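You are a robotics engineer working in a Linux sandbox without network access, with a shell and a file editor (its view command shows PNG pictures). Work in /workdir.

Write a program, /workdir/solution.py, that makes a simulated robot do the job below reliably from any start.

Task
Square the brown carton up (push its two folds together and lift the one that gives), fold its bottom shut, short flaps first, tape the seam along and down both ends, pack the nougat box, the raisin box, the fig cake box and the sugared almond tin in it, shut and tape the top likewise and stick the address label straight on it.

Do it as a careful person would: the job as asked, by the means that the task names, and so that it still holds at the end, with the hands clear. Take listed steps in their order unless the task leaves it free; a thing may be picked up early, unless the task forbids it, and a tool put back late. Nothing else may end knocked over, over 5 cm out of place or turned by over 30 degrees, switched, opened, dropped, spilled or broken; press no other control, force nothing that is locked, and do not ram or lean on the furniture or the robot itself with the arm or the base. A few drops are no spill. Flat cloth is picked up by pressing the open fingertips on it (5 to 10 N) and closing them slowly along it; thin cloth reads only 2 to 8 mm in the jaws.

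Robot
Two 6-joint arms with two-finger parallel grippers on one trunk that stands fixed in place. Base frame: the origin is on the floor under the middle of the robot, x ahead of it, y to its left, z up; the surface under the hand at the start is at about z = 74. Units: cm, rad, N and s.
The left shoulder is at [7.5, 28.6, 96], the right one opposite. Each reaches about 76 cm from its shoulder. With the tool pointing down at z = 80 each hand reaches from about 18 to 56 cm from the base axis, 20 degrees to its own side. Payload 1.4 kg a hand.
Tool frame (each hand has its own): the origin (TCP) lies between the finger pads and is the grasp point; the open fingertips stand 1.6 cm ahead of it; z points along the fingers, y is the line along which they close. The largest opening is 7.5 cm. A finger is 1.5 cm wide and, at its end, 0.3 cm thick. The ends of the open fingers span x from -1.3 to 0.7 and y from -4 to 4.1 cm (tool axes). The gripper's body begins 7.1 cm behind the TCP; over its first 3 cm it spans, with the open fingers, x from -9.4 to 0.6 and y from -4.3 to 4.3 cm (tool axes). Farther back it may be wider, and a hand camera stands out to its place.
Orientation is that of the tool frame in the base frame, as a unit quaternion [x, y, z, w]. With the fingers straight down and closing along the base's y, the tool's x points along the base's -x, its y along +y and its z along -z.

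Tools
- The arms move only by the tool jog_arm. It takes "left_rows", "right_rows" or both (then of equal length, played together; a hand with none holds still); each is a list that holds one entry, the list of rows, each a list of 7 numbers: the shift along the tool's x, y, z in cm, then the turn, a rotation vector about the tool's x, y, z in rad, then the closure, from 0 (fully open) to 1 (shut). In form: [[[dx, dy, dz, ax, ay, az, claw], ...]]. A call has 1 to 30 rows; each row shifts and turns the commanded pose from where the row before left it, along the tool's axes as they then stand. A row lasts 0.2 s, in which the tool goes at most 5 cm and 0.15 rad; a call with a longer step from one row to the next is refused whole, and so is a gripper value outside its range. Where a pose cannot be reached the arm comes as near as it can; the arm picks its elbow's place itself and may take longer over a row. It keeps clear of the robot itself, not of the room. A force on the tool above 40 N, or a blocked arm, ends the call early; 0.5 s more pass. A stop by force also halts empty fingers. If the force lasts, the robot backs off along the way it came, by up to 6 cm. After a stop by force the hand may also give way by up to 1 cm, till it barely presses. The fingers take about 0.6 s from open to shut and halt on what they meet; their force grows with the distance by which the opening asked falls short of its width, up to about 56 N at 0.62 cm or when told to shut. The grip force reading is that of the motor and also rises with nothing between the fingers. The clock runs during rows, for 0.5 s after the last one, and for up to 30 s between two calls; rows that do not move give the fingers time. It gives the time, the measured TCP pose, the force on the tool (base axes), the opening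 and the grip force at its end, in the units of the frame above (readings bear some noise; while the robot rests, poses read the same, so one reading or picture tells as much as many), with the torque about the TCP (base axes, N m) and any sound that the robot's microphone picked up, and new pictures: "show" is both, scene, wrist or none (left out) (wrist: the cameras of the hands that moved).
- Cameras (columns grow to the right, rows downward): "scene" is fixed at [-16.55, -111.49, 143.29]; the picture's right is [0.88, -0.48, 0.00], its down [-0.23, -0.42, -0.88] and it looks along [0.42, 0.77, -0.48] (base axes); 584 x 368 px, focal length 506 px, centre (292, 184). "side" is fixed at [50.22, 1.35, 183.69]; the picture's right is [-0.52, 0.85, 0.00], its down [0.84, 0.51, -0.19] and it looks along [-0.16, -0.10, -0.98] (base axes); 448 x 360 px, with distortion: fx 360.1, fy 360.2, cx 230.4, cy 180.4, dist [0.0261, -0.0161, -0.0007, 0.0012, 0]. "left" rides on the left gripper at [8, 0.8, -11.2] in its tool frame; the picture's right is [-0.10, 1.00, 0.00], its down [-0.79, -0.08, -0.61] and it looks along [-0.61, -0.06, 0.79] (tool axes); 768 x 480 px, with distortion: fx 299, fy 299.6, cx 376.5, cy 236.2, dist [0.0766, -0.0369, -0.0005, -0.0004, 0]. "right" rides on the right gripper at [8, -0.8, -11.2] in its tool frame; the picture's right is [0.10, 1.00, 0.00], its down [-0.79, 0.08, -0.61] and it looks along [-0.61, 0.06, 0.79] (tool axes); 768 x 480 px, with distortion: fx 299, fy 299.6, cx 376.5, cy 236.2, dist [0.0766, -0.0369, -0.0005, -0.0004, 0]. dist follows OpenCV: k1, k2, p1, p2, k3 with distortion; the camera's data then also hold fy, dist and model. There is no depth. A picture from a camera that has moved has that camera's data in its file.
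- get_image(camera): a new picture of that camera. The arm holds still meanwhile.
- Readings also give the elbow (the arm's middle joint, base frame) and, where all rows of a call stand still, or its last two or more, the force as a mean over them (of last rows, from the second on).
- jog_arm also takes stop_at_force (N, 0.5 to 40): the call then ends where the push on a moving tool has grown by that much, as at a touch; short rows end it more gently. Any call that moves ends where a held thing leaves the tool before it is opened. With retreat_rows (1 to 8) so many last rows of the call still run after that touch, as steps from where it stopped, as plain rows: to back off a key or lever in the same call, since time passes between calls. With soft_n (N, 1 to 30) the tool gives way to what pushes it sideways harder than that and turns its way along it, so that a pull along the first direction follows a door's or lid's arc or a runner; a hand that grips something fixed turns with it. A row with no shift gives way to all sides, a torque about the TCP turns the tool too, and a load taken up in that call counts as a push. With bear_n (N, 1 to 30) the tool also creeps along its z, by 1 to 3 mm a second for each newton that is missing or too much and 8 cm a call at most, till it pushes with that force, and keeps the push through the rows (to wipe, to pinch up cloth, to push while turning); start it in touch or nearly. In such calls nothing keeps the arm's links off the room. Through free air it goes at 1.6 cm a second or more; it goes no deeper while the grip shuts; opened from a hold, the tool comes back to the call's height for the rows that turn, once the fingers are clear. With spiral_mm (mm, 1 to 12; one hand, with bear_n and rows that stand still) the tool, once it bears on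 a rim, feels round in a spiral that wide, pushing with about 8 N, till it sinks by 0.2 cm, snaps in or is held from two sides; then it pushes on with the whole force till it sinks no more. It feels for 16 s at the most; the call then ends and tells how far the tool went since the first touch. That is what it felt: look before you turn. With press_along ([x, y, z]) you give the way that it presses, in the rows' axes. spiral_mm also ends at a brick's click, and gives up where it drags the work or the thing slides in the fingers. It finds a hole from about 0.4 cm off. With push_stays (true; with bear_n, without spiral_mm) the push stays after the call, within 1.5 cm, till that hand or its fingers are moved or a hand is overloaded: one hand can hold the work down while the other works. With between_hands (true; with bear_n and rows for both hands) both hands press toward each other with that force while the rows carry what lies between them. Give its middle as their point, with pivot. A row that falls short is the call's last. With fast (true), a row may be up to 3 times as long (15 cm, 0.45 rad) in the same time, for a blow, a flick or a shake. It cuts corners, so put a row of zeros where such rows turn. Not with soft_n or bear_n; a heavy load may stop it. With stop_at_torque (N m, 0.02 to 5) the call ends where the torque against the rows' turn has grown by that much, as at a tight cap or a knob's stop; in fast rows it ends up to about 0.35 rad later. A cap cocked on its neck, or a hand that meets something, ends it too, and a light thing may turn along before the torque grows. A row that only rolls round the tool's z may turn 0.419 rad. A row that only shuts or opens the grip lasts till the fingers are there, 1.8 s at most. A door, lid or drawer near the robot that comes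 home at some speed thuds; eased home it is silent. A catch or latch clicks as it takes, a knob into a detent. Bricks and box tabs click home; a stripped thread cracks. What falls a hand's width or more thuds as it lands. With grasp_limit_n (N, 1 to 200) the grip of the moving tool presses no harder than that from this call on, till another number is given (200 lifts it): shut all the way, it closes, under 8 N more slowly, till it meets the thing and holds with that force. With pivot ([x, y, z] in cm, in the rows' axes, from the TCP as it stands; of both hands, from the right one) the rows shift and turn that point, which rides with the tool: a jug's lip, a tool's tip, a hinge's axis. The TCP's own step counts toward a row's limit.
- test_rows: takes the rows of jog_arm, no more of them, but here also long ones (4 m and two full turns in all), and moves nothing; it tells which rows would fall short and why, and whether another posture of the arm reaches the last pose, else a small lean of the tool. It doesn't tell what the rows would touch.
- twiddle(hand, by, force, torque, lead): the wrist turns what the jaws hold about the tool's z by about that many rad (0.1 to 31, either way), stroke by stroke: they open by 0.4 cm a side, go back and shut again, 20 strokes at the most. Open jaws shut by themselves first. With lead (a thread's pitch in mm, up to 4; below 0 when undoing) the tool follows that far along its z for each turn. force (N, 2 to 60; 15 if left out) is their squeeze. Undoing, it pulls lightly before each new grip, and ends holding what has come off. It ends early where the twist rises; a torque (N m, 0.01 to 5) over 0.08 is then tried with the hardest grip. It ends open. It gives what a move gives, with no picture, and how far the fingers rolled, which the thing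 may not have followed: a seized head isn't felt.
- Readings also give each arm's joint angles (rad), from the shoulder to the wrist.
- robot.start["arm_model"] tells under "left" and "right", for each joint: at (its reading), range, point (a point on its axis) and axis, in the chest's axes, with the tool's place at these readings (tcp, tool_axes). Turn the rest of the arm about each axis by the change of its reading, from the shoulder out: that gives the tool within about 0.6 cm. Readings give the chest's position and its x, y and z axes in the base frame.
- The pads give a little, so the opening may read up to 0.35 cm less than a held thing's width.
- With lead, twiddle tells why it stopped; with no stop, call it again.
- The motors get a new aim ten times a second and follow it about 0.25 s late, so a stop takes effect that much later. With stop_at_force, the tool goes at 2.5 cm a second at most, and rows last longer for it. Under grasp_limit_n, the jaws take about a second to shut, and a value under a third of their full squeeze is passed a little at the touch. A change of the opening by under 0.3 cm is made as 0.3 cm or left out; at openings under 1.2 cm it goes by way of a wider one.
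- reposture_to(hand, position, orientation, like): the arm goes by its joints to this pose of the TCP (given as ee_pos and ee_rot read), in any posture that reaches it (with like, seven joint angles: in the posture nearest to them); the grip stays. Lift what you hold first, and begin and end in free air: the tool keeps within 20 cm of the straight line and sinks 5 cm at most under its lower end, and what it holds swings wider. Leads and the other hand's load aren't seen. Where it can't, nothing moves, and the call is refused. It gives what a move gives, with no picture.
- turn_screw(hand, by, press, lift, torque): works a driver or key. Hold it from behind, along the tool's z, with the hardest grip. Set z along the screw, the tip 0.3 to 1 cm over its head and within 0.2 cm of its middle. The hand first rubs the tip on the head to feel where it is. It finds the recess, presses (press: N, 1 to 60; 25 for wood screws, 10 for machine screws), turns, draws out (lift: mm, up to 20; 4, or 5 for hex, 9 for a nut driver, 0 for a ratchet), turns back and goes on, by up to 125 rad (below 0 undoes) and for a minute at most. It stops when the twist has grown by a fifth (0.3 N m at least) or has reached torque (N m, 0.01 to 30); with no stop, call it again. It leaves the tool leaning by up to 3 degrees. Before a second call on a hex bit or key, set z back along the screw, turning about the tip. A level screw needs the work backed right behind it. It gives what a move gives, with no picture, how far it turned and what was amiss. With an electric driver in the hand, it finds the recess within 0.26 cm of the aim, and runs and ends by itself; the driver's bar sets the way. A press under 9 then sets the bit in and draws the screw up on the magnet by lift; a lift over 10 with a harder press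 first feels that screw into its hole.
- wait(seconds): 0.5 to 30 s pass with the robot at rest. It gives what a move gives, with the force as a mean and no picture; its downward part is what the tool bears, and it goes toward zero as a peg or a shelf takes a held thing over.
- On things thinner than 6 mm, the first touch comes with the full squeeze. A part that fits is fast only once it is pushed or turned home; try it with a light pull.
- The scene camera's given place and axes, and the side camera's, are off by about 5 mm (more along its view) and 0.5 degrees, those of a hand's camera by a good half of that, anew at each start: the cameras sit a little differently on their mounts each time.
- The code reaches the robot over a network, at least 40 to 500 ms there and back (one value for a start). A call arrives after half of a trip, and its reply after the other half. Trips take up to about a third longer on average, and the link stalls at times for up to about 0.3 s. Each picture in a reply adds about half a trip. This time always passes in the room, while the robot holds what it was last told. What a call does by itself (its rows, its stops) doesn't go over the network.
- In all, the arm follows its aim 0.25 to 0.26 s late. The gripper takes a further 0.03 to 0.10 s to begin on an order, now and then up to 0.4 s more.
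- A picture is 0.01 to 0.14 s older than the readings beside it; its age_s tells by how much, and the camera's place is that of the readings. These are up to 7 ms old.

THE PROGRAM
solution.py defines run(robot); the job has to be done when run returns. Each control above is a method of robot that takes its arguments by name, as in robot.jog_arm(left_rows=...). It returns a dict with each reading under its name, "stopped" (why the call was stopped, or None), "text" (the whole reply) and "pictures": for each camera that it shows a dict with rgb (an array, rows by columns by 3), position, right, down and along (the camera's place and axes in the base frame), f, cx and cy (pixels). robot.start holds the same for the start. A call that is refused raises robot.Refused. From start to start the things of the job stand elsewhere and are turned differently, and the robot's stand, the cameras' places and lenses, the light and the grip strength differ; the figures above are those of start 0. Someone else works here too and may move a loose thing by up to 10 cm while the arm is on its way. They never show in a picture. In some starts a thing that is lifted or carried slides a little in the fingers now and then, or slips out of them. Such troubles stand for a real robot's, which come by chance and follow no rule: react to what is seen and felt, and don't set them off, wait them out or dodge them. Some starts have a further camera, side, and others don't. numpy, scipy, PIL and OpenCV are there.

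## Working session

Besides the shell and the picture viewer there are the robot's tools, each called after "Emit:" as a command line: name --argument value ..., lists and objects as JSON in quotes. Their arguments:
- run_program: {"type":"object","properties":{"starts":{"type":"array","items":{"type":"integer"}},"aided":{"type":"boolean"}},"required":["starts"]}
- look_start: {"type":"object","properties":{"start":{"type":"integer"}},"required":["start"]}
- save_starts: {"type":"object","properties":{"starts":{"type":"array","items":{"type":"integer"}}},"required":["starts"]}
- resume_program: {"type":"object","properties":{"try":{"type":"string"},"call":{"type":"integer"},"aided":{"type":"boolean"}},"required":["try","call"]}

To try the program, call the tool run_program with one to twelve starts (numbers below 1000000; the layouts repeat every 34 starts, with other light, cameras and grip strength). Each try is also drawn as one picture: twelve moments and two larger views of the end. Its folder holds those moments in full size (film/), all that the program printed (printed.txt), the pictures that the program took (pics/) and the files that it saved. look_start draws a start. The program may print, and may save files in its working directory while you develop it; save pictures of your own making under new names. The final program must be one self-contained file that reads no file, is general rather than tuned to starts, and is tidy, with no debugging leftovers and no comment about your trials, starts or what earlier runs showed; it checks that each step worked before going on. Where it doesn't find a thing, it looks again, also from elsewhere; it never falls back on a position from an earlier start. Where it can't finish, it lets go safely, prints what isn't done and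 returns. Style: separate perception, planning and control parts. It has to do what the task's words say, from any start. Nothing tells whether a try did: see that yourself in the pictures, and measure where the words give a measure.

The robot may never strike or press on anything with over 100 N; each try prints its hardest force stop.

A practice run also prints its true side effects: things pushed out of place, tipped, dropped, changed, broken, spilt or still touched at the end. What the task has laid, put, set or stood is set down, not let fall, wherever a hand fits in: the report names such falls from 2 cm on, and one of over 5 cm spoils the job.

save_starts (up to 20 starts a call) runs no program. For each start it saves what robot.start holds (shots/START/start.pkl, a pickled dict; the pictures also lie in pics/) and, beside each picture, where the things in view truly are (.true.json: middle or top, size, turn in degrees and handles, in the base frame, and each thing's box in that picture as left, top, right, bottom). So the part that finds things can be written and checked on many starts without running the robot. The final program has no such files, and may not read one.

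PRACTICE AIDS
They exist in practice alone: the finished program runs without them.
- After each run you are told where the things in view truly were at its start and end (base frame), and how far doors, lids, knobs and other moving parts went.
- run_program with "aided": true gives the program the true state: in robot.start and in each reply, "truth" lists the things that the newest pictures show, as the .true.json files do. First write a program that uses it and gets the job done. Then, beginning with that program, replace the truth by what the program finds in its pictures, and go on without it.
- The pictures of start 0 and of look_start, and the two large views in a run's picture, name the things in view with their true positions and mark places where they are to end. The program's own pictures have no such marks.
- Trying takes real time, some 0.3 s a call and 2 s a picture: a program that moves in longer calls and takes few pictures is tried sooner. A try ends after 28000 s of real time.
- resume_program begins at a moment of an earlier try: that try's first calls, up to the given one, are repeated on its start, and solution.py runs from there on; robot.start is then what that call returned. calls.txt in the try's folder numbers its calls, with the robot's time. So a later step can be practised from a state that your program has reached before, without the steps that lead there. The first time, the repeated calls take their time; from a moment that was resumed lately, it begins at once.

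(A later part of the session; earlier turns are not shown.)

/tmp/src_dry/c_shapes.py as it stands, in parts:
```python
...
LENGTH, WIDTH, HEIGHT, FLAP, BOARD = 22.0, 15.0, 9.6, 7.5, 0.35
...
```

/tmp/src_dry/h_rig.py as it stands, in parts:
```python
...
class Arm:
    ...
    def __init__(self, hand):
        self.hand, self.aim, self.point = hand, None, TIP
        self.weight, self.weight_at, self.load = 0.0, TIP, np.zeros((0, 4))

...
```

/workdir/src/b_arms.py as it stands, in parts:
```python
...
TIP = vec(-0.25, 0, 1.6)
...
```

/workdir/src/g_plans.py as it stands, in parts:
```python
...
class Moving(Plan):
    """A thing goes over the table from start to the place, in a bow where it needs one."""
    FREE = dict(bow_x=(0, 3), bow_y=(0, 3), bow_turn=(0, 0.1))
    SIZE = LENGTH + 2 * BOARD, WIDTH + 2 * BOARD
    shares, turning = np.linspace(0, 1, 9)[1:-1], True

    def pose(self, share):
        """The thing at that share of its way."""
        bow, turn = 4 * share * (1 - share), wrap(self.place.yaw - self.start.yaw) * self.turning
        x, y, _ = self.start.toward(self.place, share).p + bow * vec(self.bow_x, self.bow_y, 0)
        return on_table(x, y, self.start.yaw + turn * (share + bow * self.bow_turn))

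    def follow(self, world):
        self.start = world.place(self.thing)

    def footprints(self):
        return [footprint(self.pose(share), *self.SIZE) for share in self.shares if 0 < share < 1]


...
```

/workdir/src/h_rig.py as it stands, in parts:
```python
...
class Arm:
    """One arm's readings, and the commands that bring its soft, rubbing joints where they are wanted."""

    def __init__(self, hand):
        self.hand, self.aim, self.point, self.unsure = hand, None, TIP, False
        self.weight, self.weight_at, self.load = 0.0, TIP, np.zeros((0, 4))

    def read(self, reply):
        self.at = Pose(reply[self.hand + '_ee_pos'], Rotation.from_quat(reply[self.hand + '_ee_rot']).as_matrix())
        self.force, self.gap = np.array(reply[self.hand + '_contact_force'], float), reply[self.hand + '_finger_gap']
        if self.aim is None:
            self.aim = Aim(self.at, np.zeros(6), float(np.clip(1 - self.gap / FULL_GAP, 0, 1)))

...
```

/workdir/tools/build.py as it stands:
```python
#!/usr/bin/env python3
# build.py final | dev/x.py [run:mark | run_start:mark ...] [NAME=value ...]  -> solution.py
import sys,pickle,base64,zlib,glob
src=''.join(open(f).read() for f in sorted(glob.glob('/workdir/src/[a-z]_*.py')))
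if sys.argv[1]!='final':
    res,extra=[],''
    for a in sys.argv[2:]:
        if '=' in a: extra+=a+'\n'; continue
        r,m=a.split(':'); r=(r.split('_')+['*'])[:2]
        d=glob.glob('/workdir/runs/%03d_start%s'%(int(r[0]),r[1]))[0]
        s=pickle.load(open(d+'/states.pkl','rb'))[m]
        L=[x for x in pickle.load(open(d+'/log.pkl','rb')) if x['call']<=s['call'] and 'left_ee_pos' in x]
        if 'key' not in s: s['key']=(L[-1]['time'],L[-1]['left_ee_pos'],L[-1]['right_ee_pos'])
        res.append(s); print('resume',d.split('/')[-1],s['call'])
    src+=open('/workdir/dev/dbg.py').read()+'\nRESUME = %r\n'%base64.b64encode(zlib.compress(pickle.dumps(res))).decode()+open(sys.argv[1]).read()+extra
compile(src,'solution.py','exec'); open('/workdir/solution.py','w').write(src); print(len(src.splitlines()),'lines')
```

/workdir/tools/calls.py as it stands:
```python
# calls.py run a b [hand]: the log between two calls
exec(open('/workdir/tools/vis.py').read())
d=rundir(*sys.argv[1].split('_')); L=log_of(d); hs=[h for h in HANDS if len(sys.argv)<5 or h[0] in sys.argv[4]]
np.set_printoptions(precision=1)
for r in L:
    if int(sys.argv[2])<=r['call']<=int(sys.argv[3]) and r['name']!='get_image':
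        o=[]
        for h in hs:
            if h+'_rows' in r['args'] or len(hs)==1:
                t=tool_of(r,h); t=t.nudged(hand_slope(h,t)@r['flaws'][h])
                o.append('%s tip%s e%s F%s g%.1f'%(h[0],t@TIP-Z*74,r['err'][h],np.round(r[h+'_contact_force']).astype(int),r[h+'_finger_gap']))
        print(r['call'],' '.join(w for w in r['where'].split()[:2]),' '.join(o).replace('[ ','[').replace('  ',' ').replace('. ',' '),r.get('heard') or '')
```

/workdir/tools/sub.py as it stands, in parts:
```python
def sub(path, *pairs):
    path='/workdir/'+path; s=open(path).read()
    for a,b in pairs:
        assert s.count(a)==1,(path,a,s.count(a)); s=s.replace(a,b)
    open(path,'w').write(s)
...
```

```bash
cd /workdir; python3 - <<'E'
exec(open('tools/sub.py').read())
sub('src/g_plans.py',("    SIZE = LENGTH + 2 * BOARD, WIDTH + 2 * BOARD\n","    SIZE, OVERHANG = (LENGTH + 2 * BOARD, WIDTH + 2 * BOARD), 2.0\n"))
sub('src/h_rig.py',("self.hand, self.aim, self.point, self.unsure = hand, None, TIP, False","self.hand, self.aim, self.point = hand, None, TIP"),
('''where they are wanted."""

''','''where they are wanted."""
    unsure = False

'''))
E
python3 tools/build.py dev/x_job.py 114:3 STOP=None PATIENCE=5
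```

```text
resume 114_start57 292
2939 lines
```

Emit:
resume_program --try "runs/114_start57" --call 292 --aided true

```text
start 57: the program ran to its end; ended at 795 s after 221 calls; force stops 1, the hardest at 42 N; side effects: none; picture: runs/115_start57/film.png
truly, at the start (base frame, cm): brown carton middle [53.8, -28.9, 74.2], turned -104.0 degrees; nougat box middle [54.0, 15.5, 75.2], turned -61.0 degrees; brown carton inside top [49.7, -27.9, 81.8], turned -104.0 degrees; raisin box middle [42.2, -0.5, 75.8], turned -93.0 degrees; fig cake box middle [32.5, -3.1, 75.5], turned 179.0 degrees; sugared almond tin middle [46.4, -10.0, 76.9], turned -80.0 degrees; address label middle [59.8, -3.6, 81.5], turned -68.0 degrees; brown carton front bottom flap middle [45.4, -26.9, 74.2], turned to 0.0 degrees (shut 90.0, open 0.0); brown carton left bottom flap middle [46.6, -23.5, 74.8], turned to 0.0 degrees (shut 90.0, open 0.0); brown carton back bottom flap middle [41.9, -41.4, 75.1], turned to 0.0 degrees (shut 90.0, open 0.0); brown carton right bottom flap middle [41.4, -44.9, 74.4], turned to -0.0 degrees (shut 90.0, open 0.0); brown carton left wall middle [54.6, -25.5, 74.8], turned to 2.0 degrees (shut 90.0, open 0.0); brown carton back wall middle [50.2, -43.5, 75.1], turned to 178.0 degrees (shut 90.0, open 0.0); brown carton right wall middle [49.4, -46.9, 74.4], turned to 2.0 degrees (shut 90.0, open 0.0); brown carton left top flap middle [62.6, -27.5, 74.8], turned to 0.0 degrees (shut 90.0, open 0.0); brown carton front top flap middle [62.2, -31.0, 74.2], turned to 0.0 degrees (shut 90.0, open 0.0)
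truly, at the end (base frame, cm): brown carton middle [42.4, -17.4, 86.4], turned -176.0 degrees; nougat box middle [54.0, 15.5, 75.2], turned -61.0 degrees; brown carton inside top [42.9, -25.1, 90.6], turned -176.0 degrees; raisin box middle [31.9, 21.9, 75.8], turned 0.0 degrees; fig cake box middle [31.0, 30.9, 75.5], turned 180.0 degrees; sugared almond tin middle [39.8, 29.8, 76.9], turned -34.0 degrees; address label middle [59.8, -3.6, 81.5], turned -68.0 degrees; brown carton right bottom flap middle [35.5, -25.6, 91.1], turned to 85.9 degrees (shut 90.0, open 0.0); brown carton back bottom flap middle [43.2, -30.5, 94.3], turned to 36.8 degrees (shut 90.0, open 0.0); brown carton right wall middle [31.7, -25.9, 86.4], turned to 89.6 degrees (shut 90.0, open 0.0); brown carton back wall middle [43.4, -32.8, 86.4], turned to 90.4 degrees (shut 90.0, open 0.0); brown carton front bottom flap middle [42.6, -19.7, 94.3], turned to 36.2 degrees (shut 90.0, open 0.0); brown carton right top flap middle [31.7, -25.9, 78.1], turned to -0.1 degrees (shut 90.0, open 0.0); brown carton left bottom flap middle [50.3, -24.6, 91.1], turned to 85.9 degrees (shut 90.0, open 0.0); brown carton back top flap middle [43.4, -32.8, 77.8], turned to -0.4 degrees (shut 90.0, open 0.0); brown carton left wall middle [54.1, -24.3, 86.4], turned to 89.6 degrees (shut 90.0, open 0.0)
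truly, parts that move: brown carton front bottom flap turns from 90 (shut) to 0 (open) degrees: 0 at the start, -5 to 66.8 on the way, 36.2 at the end; brown carton left bottom flap turns from 90 (shut) to 0 (open) degrees: 0 at the start, -0.4 to 133.4 on the way, 85.9 at the end; brown carton back bottom flap turns from 90 (shut) to 0 (open) degrees: 0 at the start, -4.9 to 75.2 on the way, 36.8 at the end; brown carton right bottom flap turns from 90 (shut) to 0 (open) degrees: -0 at the start, -1 to 119.9 on the way, 85.9 at the end; brown carton left wall turns from 90 (shut) to 0 (open) degrees: 2 at the start, 2 to 91.4 on the way, 89.6 at the end; brown carton back wall turns from 90 (shut) to 0 (open) degrees: 178 at the start, 45 to 178 on the way, 90.4 at the end; brown carton right wall turns from 90 (shut) to 0 (open) degrees: 2 at the start, 2 to 135 on the way, 89.6 at the end; brown carton left top flap turns from 90 (shut) to 0 (open) degrees: 0 at the start, 0 to 0 on the way, 0 at the end
#444 !! stopped in row 2 (right hand): the force on the tool passed its limit at 42 N (the readings are from after the fold:2388 fold_longs:2455 insist:2159
#444 TROUBLE stopped in row 2 (right hand): the force on the tool passed its limit at 42 N (the readings are from after the stop); the commanded pose is now the measured one fold:2388 fold_longs:2455 insist:2159 TRUE [44 -21 86.4] yaw -9 sh -1 up[87 48 88 56] low[nan 2 -0 nan]
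#489 TROUBLE the carton has left its place fold_longs:2457 insist:2159 run:2932 TRUE [42.9 -25.1 86.4] yaw 4 sh -0 up[86 36 86 37] low[nan nan -0 -0]
#501 TROUBLE the right hand cannot reach its place approach:2212 fold:2383 fold_longs:2455 TRUE [42.9 -25.1 86.4] yaw 4 sh -0 up[86 36 86 37] low[nan 7 -0 -0]
#507 TROUBLE the right hand cannot reach its place approach:2212 fold:2383 fold_longs:2455 TRUE [42.9 -25.1 86.4] yaw 4 sh -0 up[86 36 86 37] low[nan nan -0 -0]
#513 TROUBLE the right hand cannot reach its place approach:2212 fold:2383 fold_longs:2455 TRUE [42.9 -25.1 86.4] yaw 4 sh -0 up[86 36 86 37] low[nan nan -0 -0]
#513 END 9 fold the long bottom flaps Trouble('the right hand cannot reach its place') fold:2383 approach:2212 travel:2032 check:2898 check:1809
```

```bash
cd /workdir; grep -v 'heard' runs/115_start57/trace.txt | grep -v '>>' | cut -c1-210; python3 tools/calls.py 115 405 490 | cut -c1-190
```

```text
#292 == mark 3 sim 0 real 556
#299 see carton lrss [49.5 -36.5 -40 2.1] -> [49.4 -36.5 -39.9 1.5] 244 0.79 TRUE [54.5 -30.5 81.9] z-axis -39/0 sh 1 T[0 nan nan nan] B[1 -1 1 -0] 0s
#317 see carton lrss [36.9 -0.1 68.3 0 0 0 0 0 ] -> [36.2 -0.1 66.4 0.8 -0.7 -0.6 -0.6 0.2] 126 0.79 TRUE [36.4 0.1 86.4] yaw 67 sh 0 up[0 -0 0 -0] low[0 nan -0 nan] 0s
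#317 == mark 4 sim 509 real 653
#322 see carton lss [36.2 -0.1 66.4 0.8 -0.7 -0.6 -0.6 0.2] -> [36.1 -0.3 66.5 0.8 -0.4 -0.7 0.7 0.2] 81 0.79 TRUE [36.4 0 86.4] yaw 67 sh 0 up[0 -0 0 -0] low[nan 1 -0 nan] 0s
#333 == mark 5 sim 538 real 692
#337 see carton lss [36.1 -0.3 66.5 0.8 -0.4 -0.7 28 0.2] -> [36.1 0.2 66.5 -0.7 0.5 -1.2 25.2 0.2] 89 0.83 TRUE [36.4 0.3 86.4] yaw 67 sh 0 up[0 -0 26 -0] low[0 1 nan nan] 0s
#346 == mark 6 sim 560 real 724
#352 see carton lrss [36.1 0.2 66.5 -0.7 28 -1.2 25.2 0.2] -> [36 -0.2 67 -1.3 23.5 -1.2 24.8 0.1] 129 0.81 TRUE [36.3 0 86.4] yaw 67 sh -1 up[25 -0 26 -0] low[0 1 -0 nan] 0s
#372 see carton lrss [36.1 0.2 66.5 -1.3 70 -1.2 70 0.1] -> [35 1.1 70.4 -1.5 76.2 -0.1 67.3 0.1] 112 0.78 TRUE [35.2 1.3 86.4] yaw 71 sh -0 up[78 -1 69 -1] low[0 nan -0 1] 0s
#372 == mark 7 sim 591 real 774
#377 see carton rss [35 1.1 70.4 -1.5 76.2 -0.1 67.3 0.1] -> [35 1.1 70.6 -0.5 76.5 -1.4 68.5 -0.2] 88 0.77 TRUE [35.2 1.3 86.4] yaw 71 sh -0 up[78 -1 69 -1] low[nan 2 -0 1] 0s
#401 see carton rss [36.9 -0.1 68.3 -0.5 86 37 86 -0.2] -> [36.2 0.3 68.7 -2.4 85.7 36.2 81 -0.2] 82 0.76 TRUE [36.3 0.6 86.4] yaw 70 sh -2 up[88 36 82 -1] low[0 nan -0 nan] 0s
#401 == mark 8 sim 640 real 861
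#406 see carton rss [36.2 0.3 68.7 -2.4 85.7 36.2 81 -0.2] -> [36.2 0.3 69.4 -2.5 86.3 36.7 82.2 -1 ] 95 0.81 TRUE [36.3 0.6 86.4] yaw 70 sh -2 up[88 36 82 -1] low[nan nan -0 -0] 0s
#422 see carton rss [43.8 -18.4 -7 -2.5 86 36.7 86 37 ] -> [43.4 -18.9 -6.8 -2.3 88.4 30.9 86.1 35.4] 119 0.86 TRUE [43.6 -18.6 86.4] yaw -6 sh -1 up[86 28 87 36] low[nan 0 -0 1] 0s
#422 == mark 9 sim 675 real 922
#428 see carton lrss [43.4 -18.9 -6.8 -2.3 88.4 30.9 86.1 35.4] -> [43.4 -18.9 -6.9 -2.2 88.4 29.9 86 35.8] 122 0.84 TRUE [43.6 -18.6 86.4] yaw -7 sh -1 up[86 28 87 36] low[nan 0 nan 1] 0s
#444 !! stopped in row 2 (right hand): the force on the tool passed its limit at 42 N (the readings are from after the fold:2388 fold_longs:2455 insist:2159
#444 TROUBLE stopped in row 2 (right hand): the force on the tool passed its limit at 42 N (the readings are from after the stop); the commanded pose is now the measured one fold:2388 fold_longs:2455 insist:215
#444 RETRY after None
#458 see carton lrss [43.8 -18.4 -7 -2.2 88.4 51 86 51 ] -> [43.4 -22 -6.5 -1 88.8 36.7 83.2 37.6] 165 0.90 TRUE [43.6 -21.7 86.4] yaw -7 sh -1 up[86 36 86 38] low[nan 1 -0 1] 0s
#464 see carton lrss [43.4 -22 -6.5 -1 88.8 36.7 83.2 37.6] -> [43.3 -22 -6.7 -1.1 89 37.3 82.7 37.2] 122 0.86 TRUE [43.6 -21.7 86.4] yaw -7 sh -1 up[86 36 86 38] low[nan 1 nan 1] 0s
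#489 see carton lrss [43.8 -18.4 -7 -1.1 89 51 82.7 51 ] -> [42.6 -25.5 4.6 -1 87.9 37.4 83.7 38 ] 121 0.79 TRUE [42.9 -25.1 86.4] yaw 4 sh -0 up[86 36 86 37] low[nan nan -0 -0] 1s
#489 TROUBLE the carton has left its place fold_longs:2457 insist:2159 run:2932 TRUE [42.9 -25.1 86.4] yaw 4 sh -0 up[86 36 86 37] low[nan nan -0 -0]
#489 RETRY after None
#501 see carton lrss [42.6 -25.5 4.6 -1 87.9 37.4 83.7 38 ] -> [42.6 -25.5 4.4 -1.1 88.7 36.1 82.9 39.2] 182 0.81 TRUE [42.9 -25.1 86.4] yaw 4 sh -0 up[86 36 86 37] low[nan 7 -0 -0] 0s
#501 TROUBLE the right hand cannot reach its place approach:2212 fold:2383 fold_longs:2455 TRUE [42.9 -25.1 86.4] yaw 4 sh -0 up[86 36 86 37] low[nan 7 -0 -0]
#501 RETRY after None
#507 see carton lrss [42.6 -25.5 4.4 -1.1 88.7 36.1 82.9 39.2] -> [42.6 -25.5 4.5 -1 89.7 36.1 83.2 39.3] 179 0.81 TRUE [42.9 -25.1 86.4] yaw 4 sh -0 up[86 36 86 37] low[nan nan -0 -0] 0s
#507 TROUBLE the right hand cannot reach its place approach:2212 fold:2383 fold_longs:2455 TRUE [42.9 -25.1 86.4] yaw 4 sh -0 up[86 36 86 37] low[nan nan -0 -0]
#507 RETRY after None
#513 see carton lrss [42.6 -25.5 4.5 -1 89.7 36.1 83.2 39.3] -> [42.6 -25.5 4.5 -1 89.6 36.1 83.1 39.5] 180 0.81 TRUE [42.9 -25.1 86.4] yaw 4 sh -0 up[86 36 86 37] low[nan nan -0 -0] 0s
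#513 TROUBLE the right hand cannot reach its place approach:2212 fold:2383 fold_longs:2455 TRUE [42.9 -25.1 86.4] yaw 4 sh -0 up[86 36 86 37] low[nan nan -0 -0]
#513 END 9 fold the long bottom flaps Trouble('the right hand cannot reach its place') fold:2383 approach:2212 travel:2032 check:2898 check:1809
#513 == mark end sim 794 real 1100
407 approach:2217 take_long:2404 r tip[37.8 -16.5 23 ] e[0.1 0 0.1] F[-1 0 1] g4.2 
408 take_long:2405 turn_and_bend:2448 r tip[40.1 -10.8 21.3] e[0.1 0.1 0.2] F[-1 0 0] g4.2 
409 take_long:2405 turn_and_bend:2448 r tip[40.3 -10.7 21.5] e[-0.1 -0 -0 ] F[-1 -1 0] g4.2 
410 take_long:2406 turn_and_bend:2448 r tip[40.1 -10.4 21.5] e[-0.1 -0.2 -0.1] F[0 0 0] g0.3 
411 take_long:2411 turn_and_bend:2448 r tip[34.1 -24.4 21.4] e[0 -0.3 0.1] F[0 -1 0] g0.3 
412 take_long:2411 turn_and_bend:2448 r tip[34.1 -24.7 21.4] e[-0 -0  0.1] F[1 2 2] g0.3 
413 bend_long:2417 turn_and_bend:2449 r tip[34.6 -22.5 21.6] e[-0.3 -0.6 -0.6] F[-1 0 1] g0.3 
414 bend_long:2417 turn_and_bend:2449 r tip[35 -21  20.8] e[-0.6 -0.7 -0.9] F[1 0 2] g0.3 
415 bend_long:2417 turn_and_bend:2449 r tip[34.4 -21.3 18.6] e[0.1 0.3 0 ] F[1 0 4] g0.3 
416 leave_long:2421 turn_and_bend:2450  
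417 leave_long:2422 turn_and_bend:2450 r tip[34.2 -22.7 20.2] e[0.3 0.7 0.1] F[1 1 2] g0.3 
418 leave_long:2423 turn_and_bend:2450 r tip[34.1 -22.8 20.1] e[0.3 0.7 0.3] F[1 1 0] g2.6 
419 leave_long:2424 turn_and_bend:2450 r tip[31.2 -18.9 24.1] e[0.2 0.6 0.5] F[0 -1 0] g2.6 
423 approach:2212 fold:2383 r tip[40.2 -29.4 22.9] e[0.1 0.1 0.2] F[0 0 0] g5.2 
424 approach:2212 fold:2383 l tip[42.6 -7.7 23 ] e[0.3 -0.4 0.1] F[-2 2 -1] g5.3 
429 approach:2217 fold:2383 l tip[42.7 -7.8 23.1] e[0.1 -0.3 0 ] F[0 0 0] g5.3 r tip[40.2 -29.4 22.8] e[0.1 0.1 0.3] F[1 -1 0] g5.2 
430 approach:2217 fold:2383 l tip[42.9 -8.1 23.4] e[-0  0 -0.3] F[-1 0 0] g5.3 r tip[40.2 -29.3 22.8] e[0.2 0 0.2] F[0 0 1] g5.2 
431 approach:2217 fold:2383 l tip[43 -8.2 23.5] e[-0.1 0.1 -0.4] F[-1 1 0] g5.3 r tip[40.1 -29.3 22.9] e[0.2 -0  0.2] F[-1 1 -1] g5.2 
432 fold:2384 fold_longs:2455 l tip[42.2 -12.4 21.7] e[0.1 -0.1 0.4] F[-1 2 0] g5.3 r tip[40.9 -24.8 22.5] e[-0.1 -0.1 -0.4] F[2 -1 0] g5.2 
433 fold:2388 fold_longs:2455 l tip[41.6 -14.2 20.6] e[0.2 -0.7 0.8] F[-2 7 4] g5.3 r tip[40.7 -22.8 21.1] e[0.3 0.5 0.3] F[0 -5 3] g5.2 
434 fold:2388 fold_longs:2455 l tip[41.7 -14.3 20.5] e[0.2 -0.6 0.8] F[-1 8 2] g5.3 r tip[40.7 -22.7 20.9] e[0.2 0.4 0.5] F[1 -6 2] g5.2 
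435 fold:2388 fold_longs:2455 l tip[41.7 -14.4 20.5] e[0.2 -0.6 0.8] F[0 7 1] g5.3 r tip[40.7 -22.5 21 ] e[0.2 0.2 0.4] F[1 -4 0] g5.2 
436 fold:2388 fold_longs:2455 l tip[41.6 -15  20 ] e[-0.1 -1.5 0.5] F[1 6 6] g5.3 r tip[40.9 -21.3 20.4] e[0.1 0.6 0.1] F[0 -4 2] g5.2 
437 fold:2388 fold_longs:2455 l tip[41.8 -16.4 20.1] e[-0.3 -0.1 0.4] F[0 6 3] g5.2 r tip[40.8 -20.5 20.5] e[0.2 -0.2 0.1] F[2 -4 3] g5.2 
438 fold:2388 fold_longs:2455 l tip[41.9 -16.7 20.4] e[0  0.6 -0.1] F[0 7 6] g5.3 r tip[40.8 -19.9 20.5] e[0.6 -0.2 -0.1] F[-4 -4 6] g5.2 
439 fold:2388 fold_longs:2455 l tip[41.9 -16.5 20.3] e[-0 -0.1 -1 ] F[0 7 11] g5.2 r tip[40.9 -19.7 20.4] e[0.5 -0 -1 ] F[-4 -7 13] g5.3 
440 fold:2388 fold_longs:2455 l tip[41.9 -16.4 20.3] e[-0.1 -0.2 -0.9] F[-2 9 14] g5.3 r tip[41 -19.6 20.3] e[0.5 -0.1 -0.9] F[-8 -10 18] g5.3 
441 fold:2388 fold_longs:2455 l tip[41.9 -16.3 20.3] e[-0.1 -0.2 -0.9] F[0 10 16] g5.3 r tip[41 -19.6 20 ] e[0.4 -0.1 -0.6] F[-12 -10 20] g5.3 
442 fold:2388 fold_longs:2455 l tip[42.3 -16.1 20.2] e[-0.5 -0.7 -1.8] F[-4 13 19] g5.3 r tip[41.5 -19.4 19.8] e[0 -0.1 -1.4] F[-11 -13 26] g5.3 
443 fold:2388 fold_longs:2455 l tip[42.3 -16.1 20.2] e[-0.5 -0.7 -1.7] F[-4 18 23] g5.3 r tip[41.5 -19.3 19.8] e[-0 -0.2 -1.3] F[-14 -16 29] g5.3 
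444 fold:2388 fold_longs:2455 l tip[42.6 -15.7 20.7] e[0 0 0.] F[1 0 1] g5.3 r tip[41.3 -19  20.9] e[0 0 0.] F[-2 0 4] g5.2 
445 back_off:2181 insist:2163 l tip[42.6 -15.7 20.9] e[0 0 0.3] F[-1 0 -1] g5.3 
446 back_off:2182 insist:2163 l tip[42.6 -15.7 20.9] e[0 0.1 0.3] F[0 0 -1] g5.3 
447 back_off:2193 insist:2163 l tip[41.1 -12  26.2] e[0.4 0.5 0.8] F[-2 1 -2] g5.3 
448 back_off:2181 insist:2163 r tip[41.5 -19  21.1] e[-0.2 -0  0.3] F[-1 0 0] g5.2 
449 back_off:2182 insist:2163 r tip[41.5 -19  21.1] e[-0.2 -0  0.3] F[-1 0 2] g5.2 
450 back_off:2193 insist:2163 r tip[40 -23.4 25.6] e[-0.2 -0.1 1 ] F[0 0 -1] g5.2 
451 seek:2111 insist:2164 l tip[27.8 30.1 27.1] e[0.2 -0.1 -0.1] F[1 -1 2] g7.5 
452 seek:2111 insist:2164 l tip[27.9 30 26.9] e[0.1 -0  0.1] F[0 0 1] g7.5 
453 seek:2111 insist:2164 r tip[28.1 -38.2 27 ] e[-0.1 0.2 -0 ] F[0 0 -1] g7.5 
454 seek:2111 insist:2164 r tip[28 -38.1 27.1] e[0  0.1 -0.1] F[2 -1 1] g7.5 
459 approach:2212 fold:2383 r tip[40.1 -32.4 22.8] e[0.3 0 0.3] F[-1 1 0] g5.3 
460 approach:2212 fold:2383 l tip[42.9 -11.2 23 ] e[-0.1 0.1 0 ] F[-2 2 0] g5.3 
465 approach:2217 fold:2383 l tip[42.9 -11.2 23 ] e[-0.2 0.1 0 ] F[1 0 0] g5.3 r tip[40.1 -32.4 22.8] e[0.2 0 0.3] F[2 0 1] g5.3 
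466 approach:2217 fold:2383 l tip[42.9 -11.1 22.9] e[-0.1 0  0.2] F[1 -1 0] g5.3 r tip[40.1 -32.3 22.8] e[0.2 -0.1 0.3] F[0 0 -1] g5.3 
467 approach:2217 fold:2383 l tip[42.8 -11.1 22.6] e[-0 -0.1 0.4] F[2 -2 0] g5.3 r tip[40.2 -32.4 23.1] e[0 -0 -0.] F[0 0 -1] g5.3 
468 fold:2384 fold_longs:2455 l tip[42 -15.3 21.9] e[0.2 -0.2 0.2] F[-1 2 1] g5.3 r tip[40.8 -27.9 22.4] e[-0.1 -0 -0.3] F[1 -1 0] g5.3 
469 fold:2388 fold_longs:2455 l tip[41.3 -17.6 20.6] e[0.5 -0.5 0.8] F[-2 6 2] g5.3 r tip[40.8 -25.6 21 ] e[0.1 0.2 0.4] F[2 -5 2] g5.3 
470 fold:2388 fold_longs:2455 l tip[41.4 -17.6 20.5] e[0.4 -0.4 0.8] F[-2 6 3] g5.3 r tip[40.8 -25.6 21 ] e[0.1 0.2 0.4] F[1 -4 2] g5.3 
471 fold:2388 fold_longs:2455 l tip[41.4 -17.6 20.5] e[0.4 -0.4 0.9] F[-2 6 0] g5.3 r tip[40.8 -25.5 21 ] e[0.1 0.1 0.4] F[0 -3 1] g5.3 
472 fold:2388 fold_longs:2455 l tip[41.5 -18.1 20 ] e[0 -1.5 0.5] F[-4 9 4] g5.3 r tip[40.9 -24.6 20.3] e[0.1 0.8 0.3] F[1 -4 3] g5.3 
473 fold:2388 fold_longs:2455 l tip[41.8 -19.1 20.1] e[-0.3 -0.5 0.5] F[-1 9 2] g5.3 r tip[40.8 -23.8 20.4] e[0.2 0 0.2] F[1 -4 2] g5.3 
474 fold:2388 fold_longs:2455 l tip[41.7 -19.4 20.1] e[-0.3 -0.2 0.4] F[-1 6 2] g5.3 r tip[40.7 -23.7 20.4] e[0.3 -0.1 0.2] F[-1 -2 1] g5.3 
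475 fold:2388 fold_longs:2455 l tip[42 -17.2 20.5] e[-0.1 1.1 -0.2] F[4 0 3] g5.2 r tip[41.2 -20.2 20.9] e[0.2 0 -0.5] F[1 -5 7] g5.3 
476 fold:2388 fold_longs:2455 l tip[42 -16.9 20.5] e[-0  0.8 -0.2] F[4 -3 2] g5.2 r tip[41.3 -19.9 20.9] e[0.2 -0.2 -0.5] F[0 -3 7] g5.3 
477 fold:2388 fold_longs:2455 l tip[41.7 -16.6 20.5] e[0.2 0.5 -0.1] F[2 -2 2] g5.3 r tip[41.4 -19.7 21 ] e[0.1 -0.4 -0.5] F[-2 -2 6] g5.3 
478 fold:2388 fold_longs:2455 l tip[41.7 -16.3 20 ] e[0.2 -0.3 -0.7] F[-1 5 10] g5.3 r tip[41.5 -19.5 20.5] e[0 -0.3 -1.1] F[-4 -4 16] g5.3 
479 fold:2388 fold_longs:2455 l tip[41.8 -16.1 20 ] e[0.1 -0.4 -0.6] F[-2 6 9] g5.3 r tip[41.5 -19.3 20.5] e[0 -0.4 -1.2] F[-3 -4 19] g5.3 
480 fold:2388 fold_longs:2455 l tip[41.8 -16.1 20 ] e[0.1 -0.5 -0.6] F[-2 9 10] g5.3 r tip[41.5 -19.2 20.4] e[-0 -0.5 -1 ] F[-5 -4 21] g5.3 
481 fold:2388 fold_longs:2455 l tip[41.9 -15.9 19.8] e[-0 -0.9 -1.3] F[-3 13 17] g5.3 r tip[41.5 -19  20 ] e[0 -0.6 -1.5] F[-7 -6 27] g5.3 
482 fold:2388 fold_longs:2455 l tip[41.9 -15.9 19.8] e[-0 -0.9 -1.3] F[-5 16 17] g5.3 r tip[41.5 -18.9 20 ] e[0.1 -0.6 -1.5] F[-8 -7 30] g5.3 
483 fold:2388 fold_longs:2455 l tip[41.9 -15.9 19.8] e[0 -0.8 -1.3] F[-5 17 20] g5.3 r tip[41.5 -18.8 20 ] e[0 -0.7 -1.5] F[-11 -7 34] g5.3 
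484 fold:2389 fold_longs:2455  
485 fold:2392 fold_longs:2455 l tip[43.4 -7.9 24.1] e[-0.1 0.1 0.2] F[1 -2 -1] g5.3 r tip[40.6 -28.5 24 ] e[0.1 0 0.2] F[-2 2 -1] g5.3 
490 back_off:2181 insist:2163 l tip[43.5 -8 24.5] e[-0.1 0.1 0.1] F[-2 1 0] g5.3 
```

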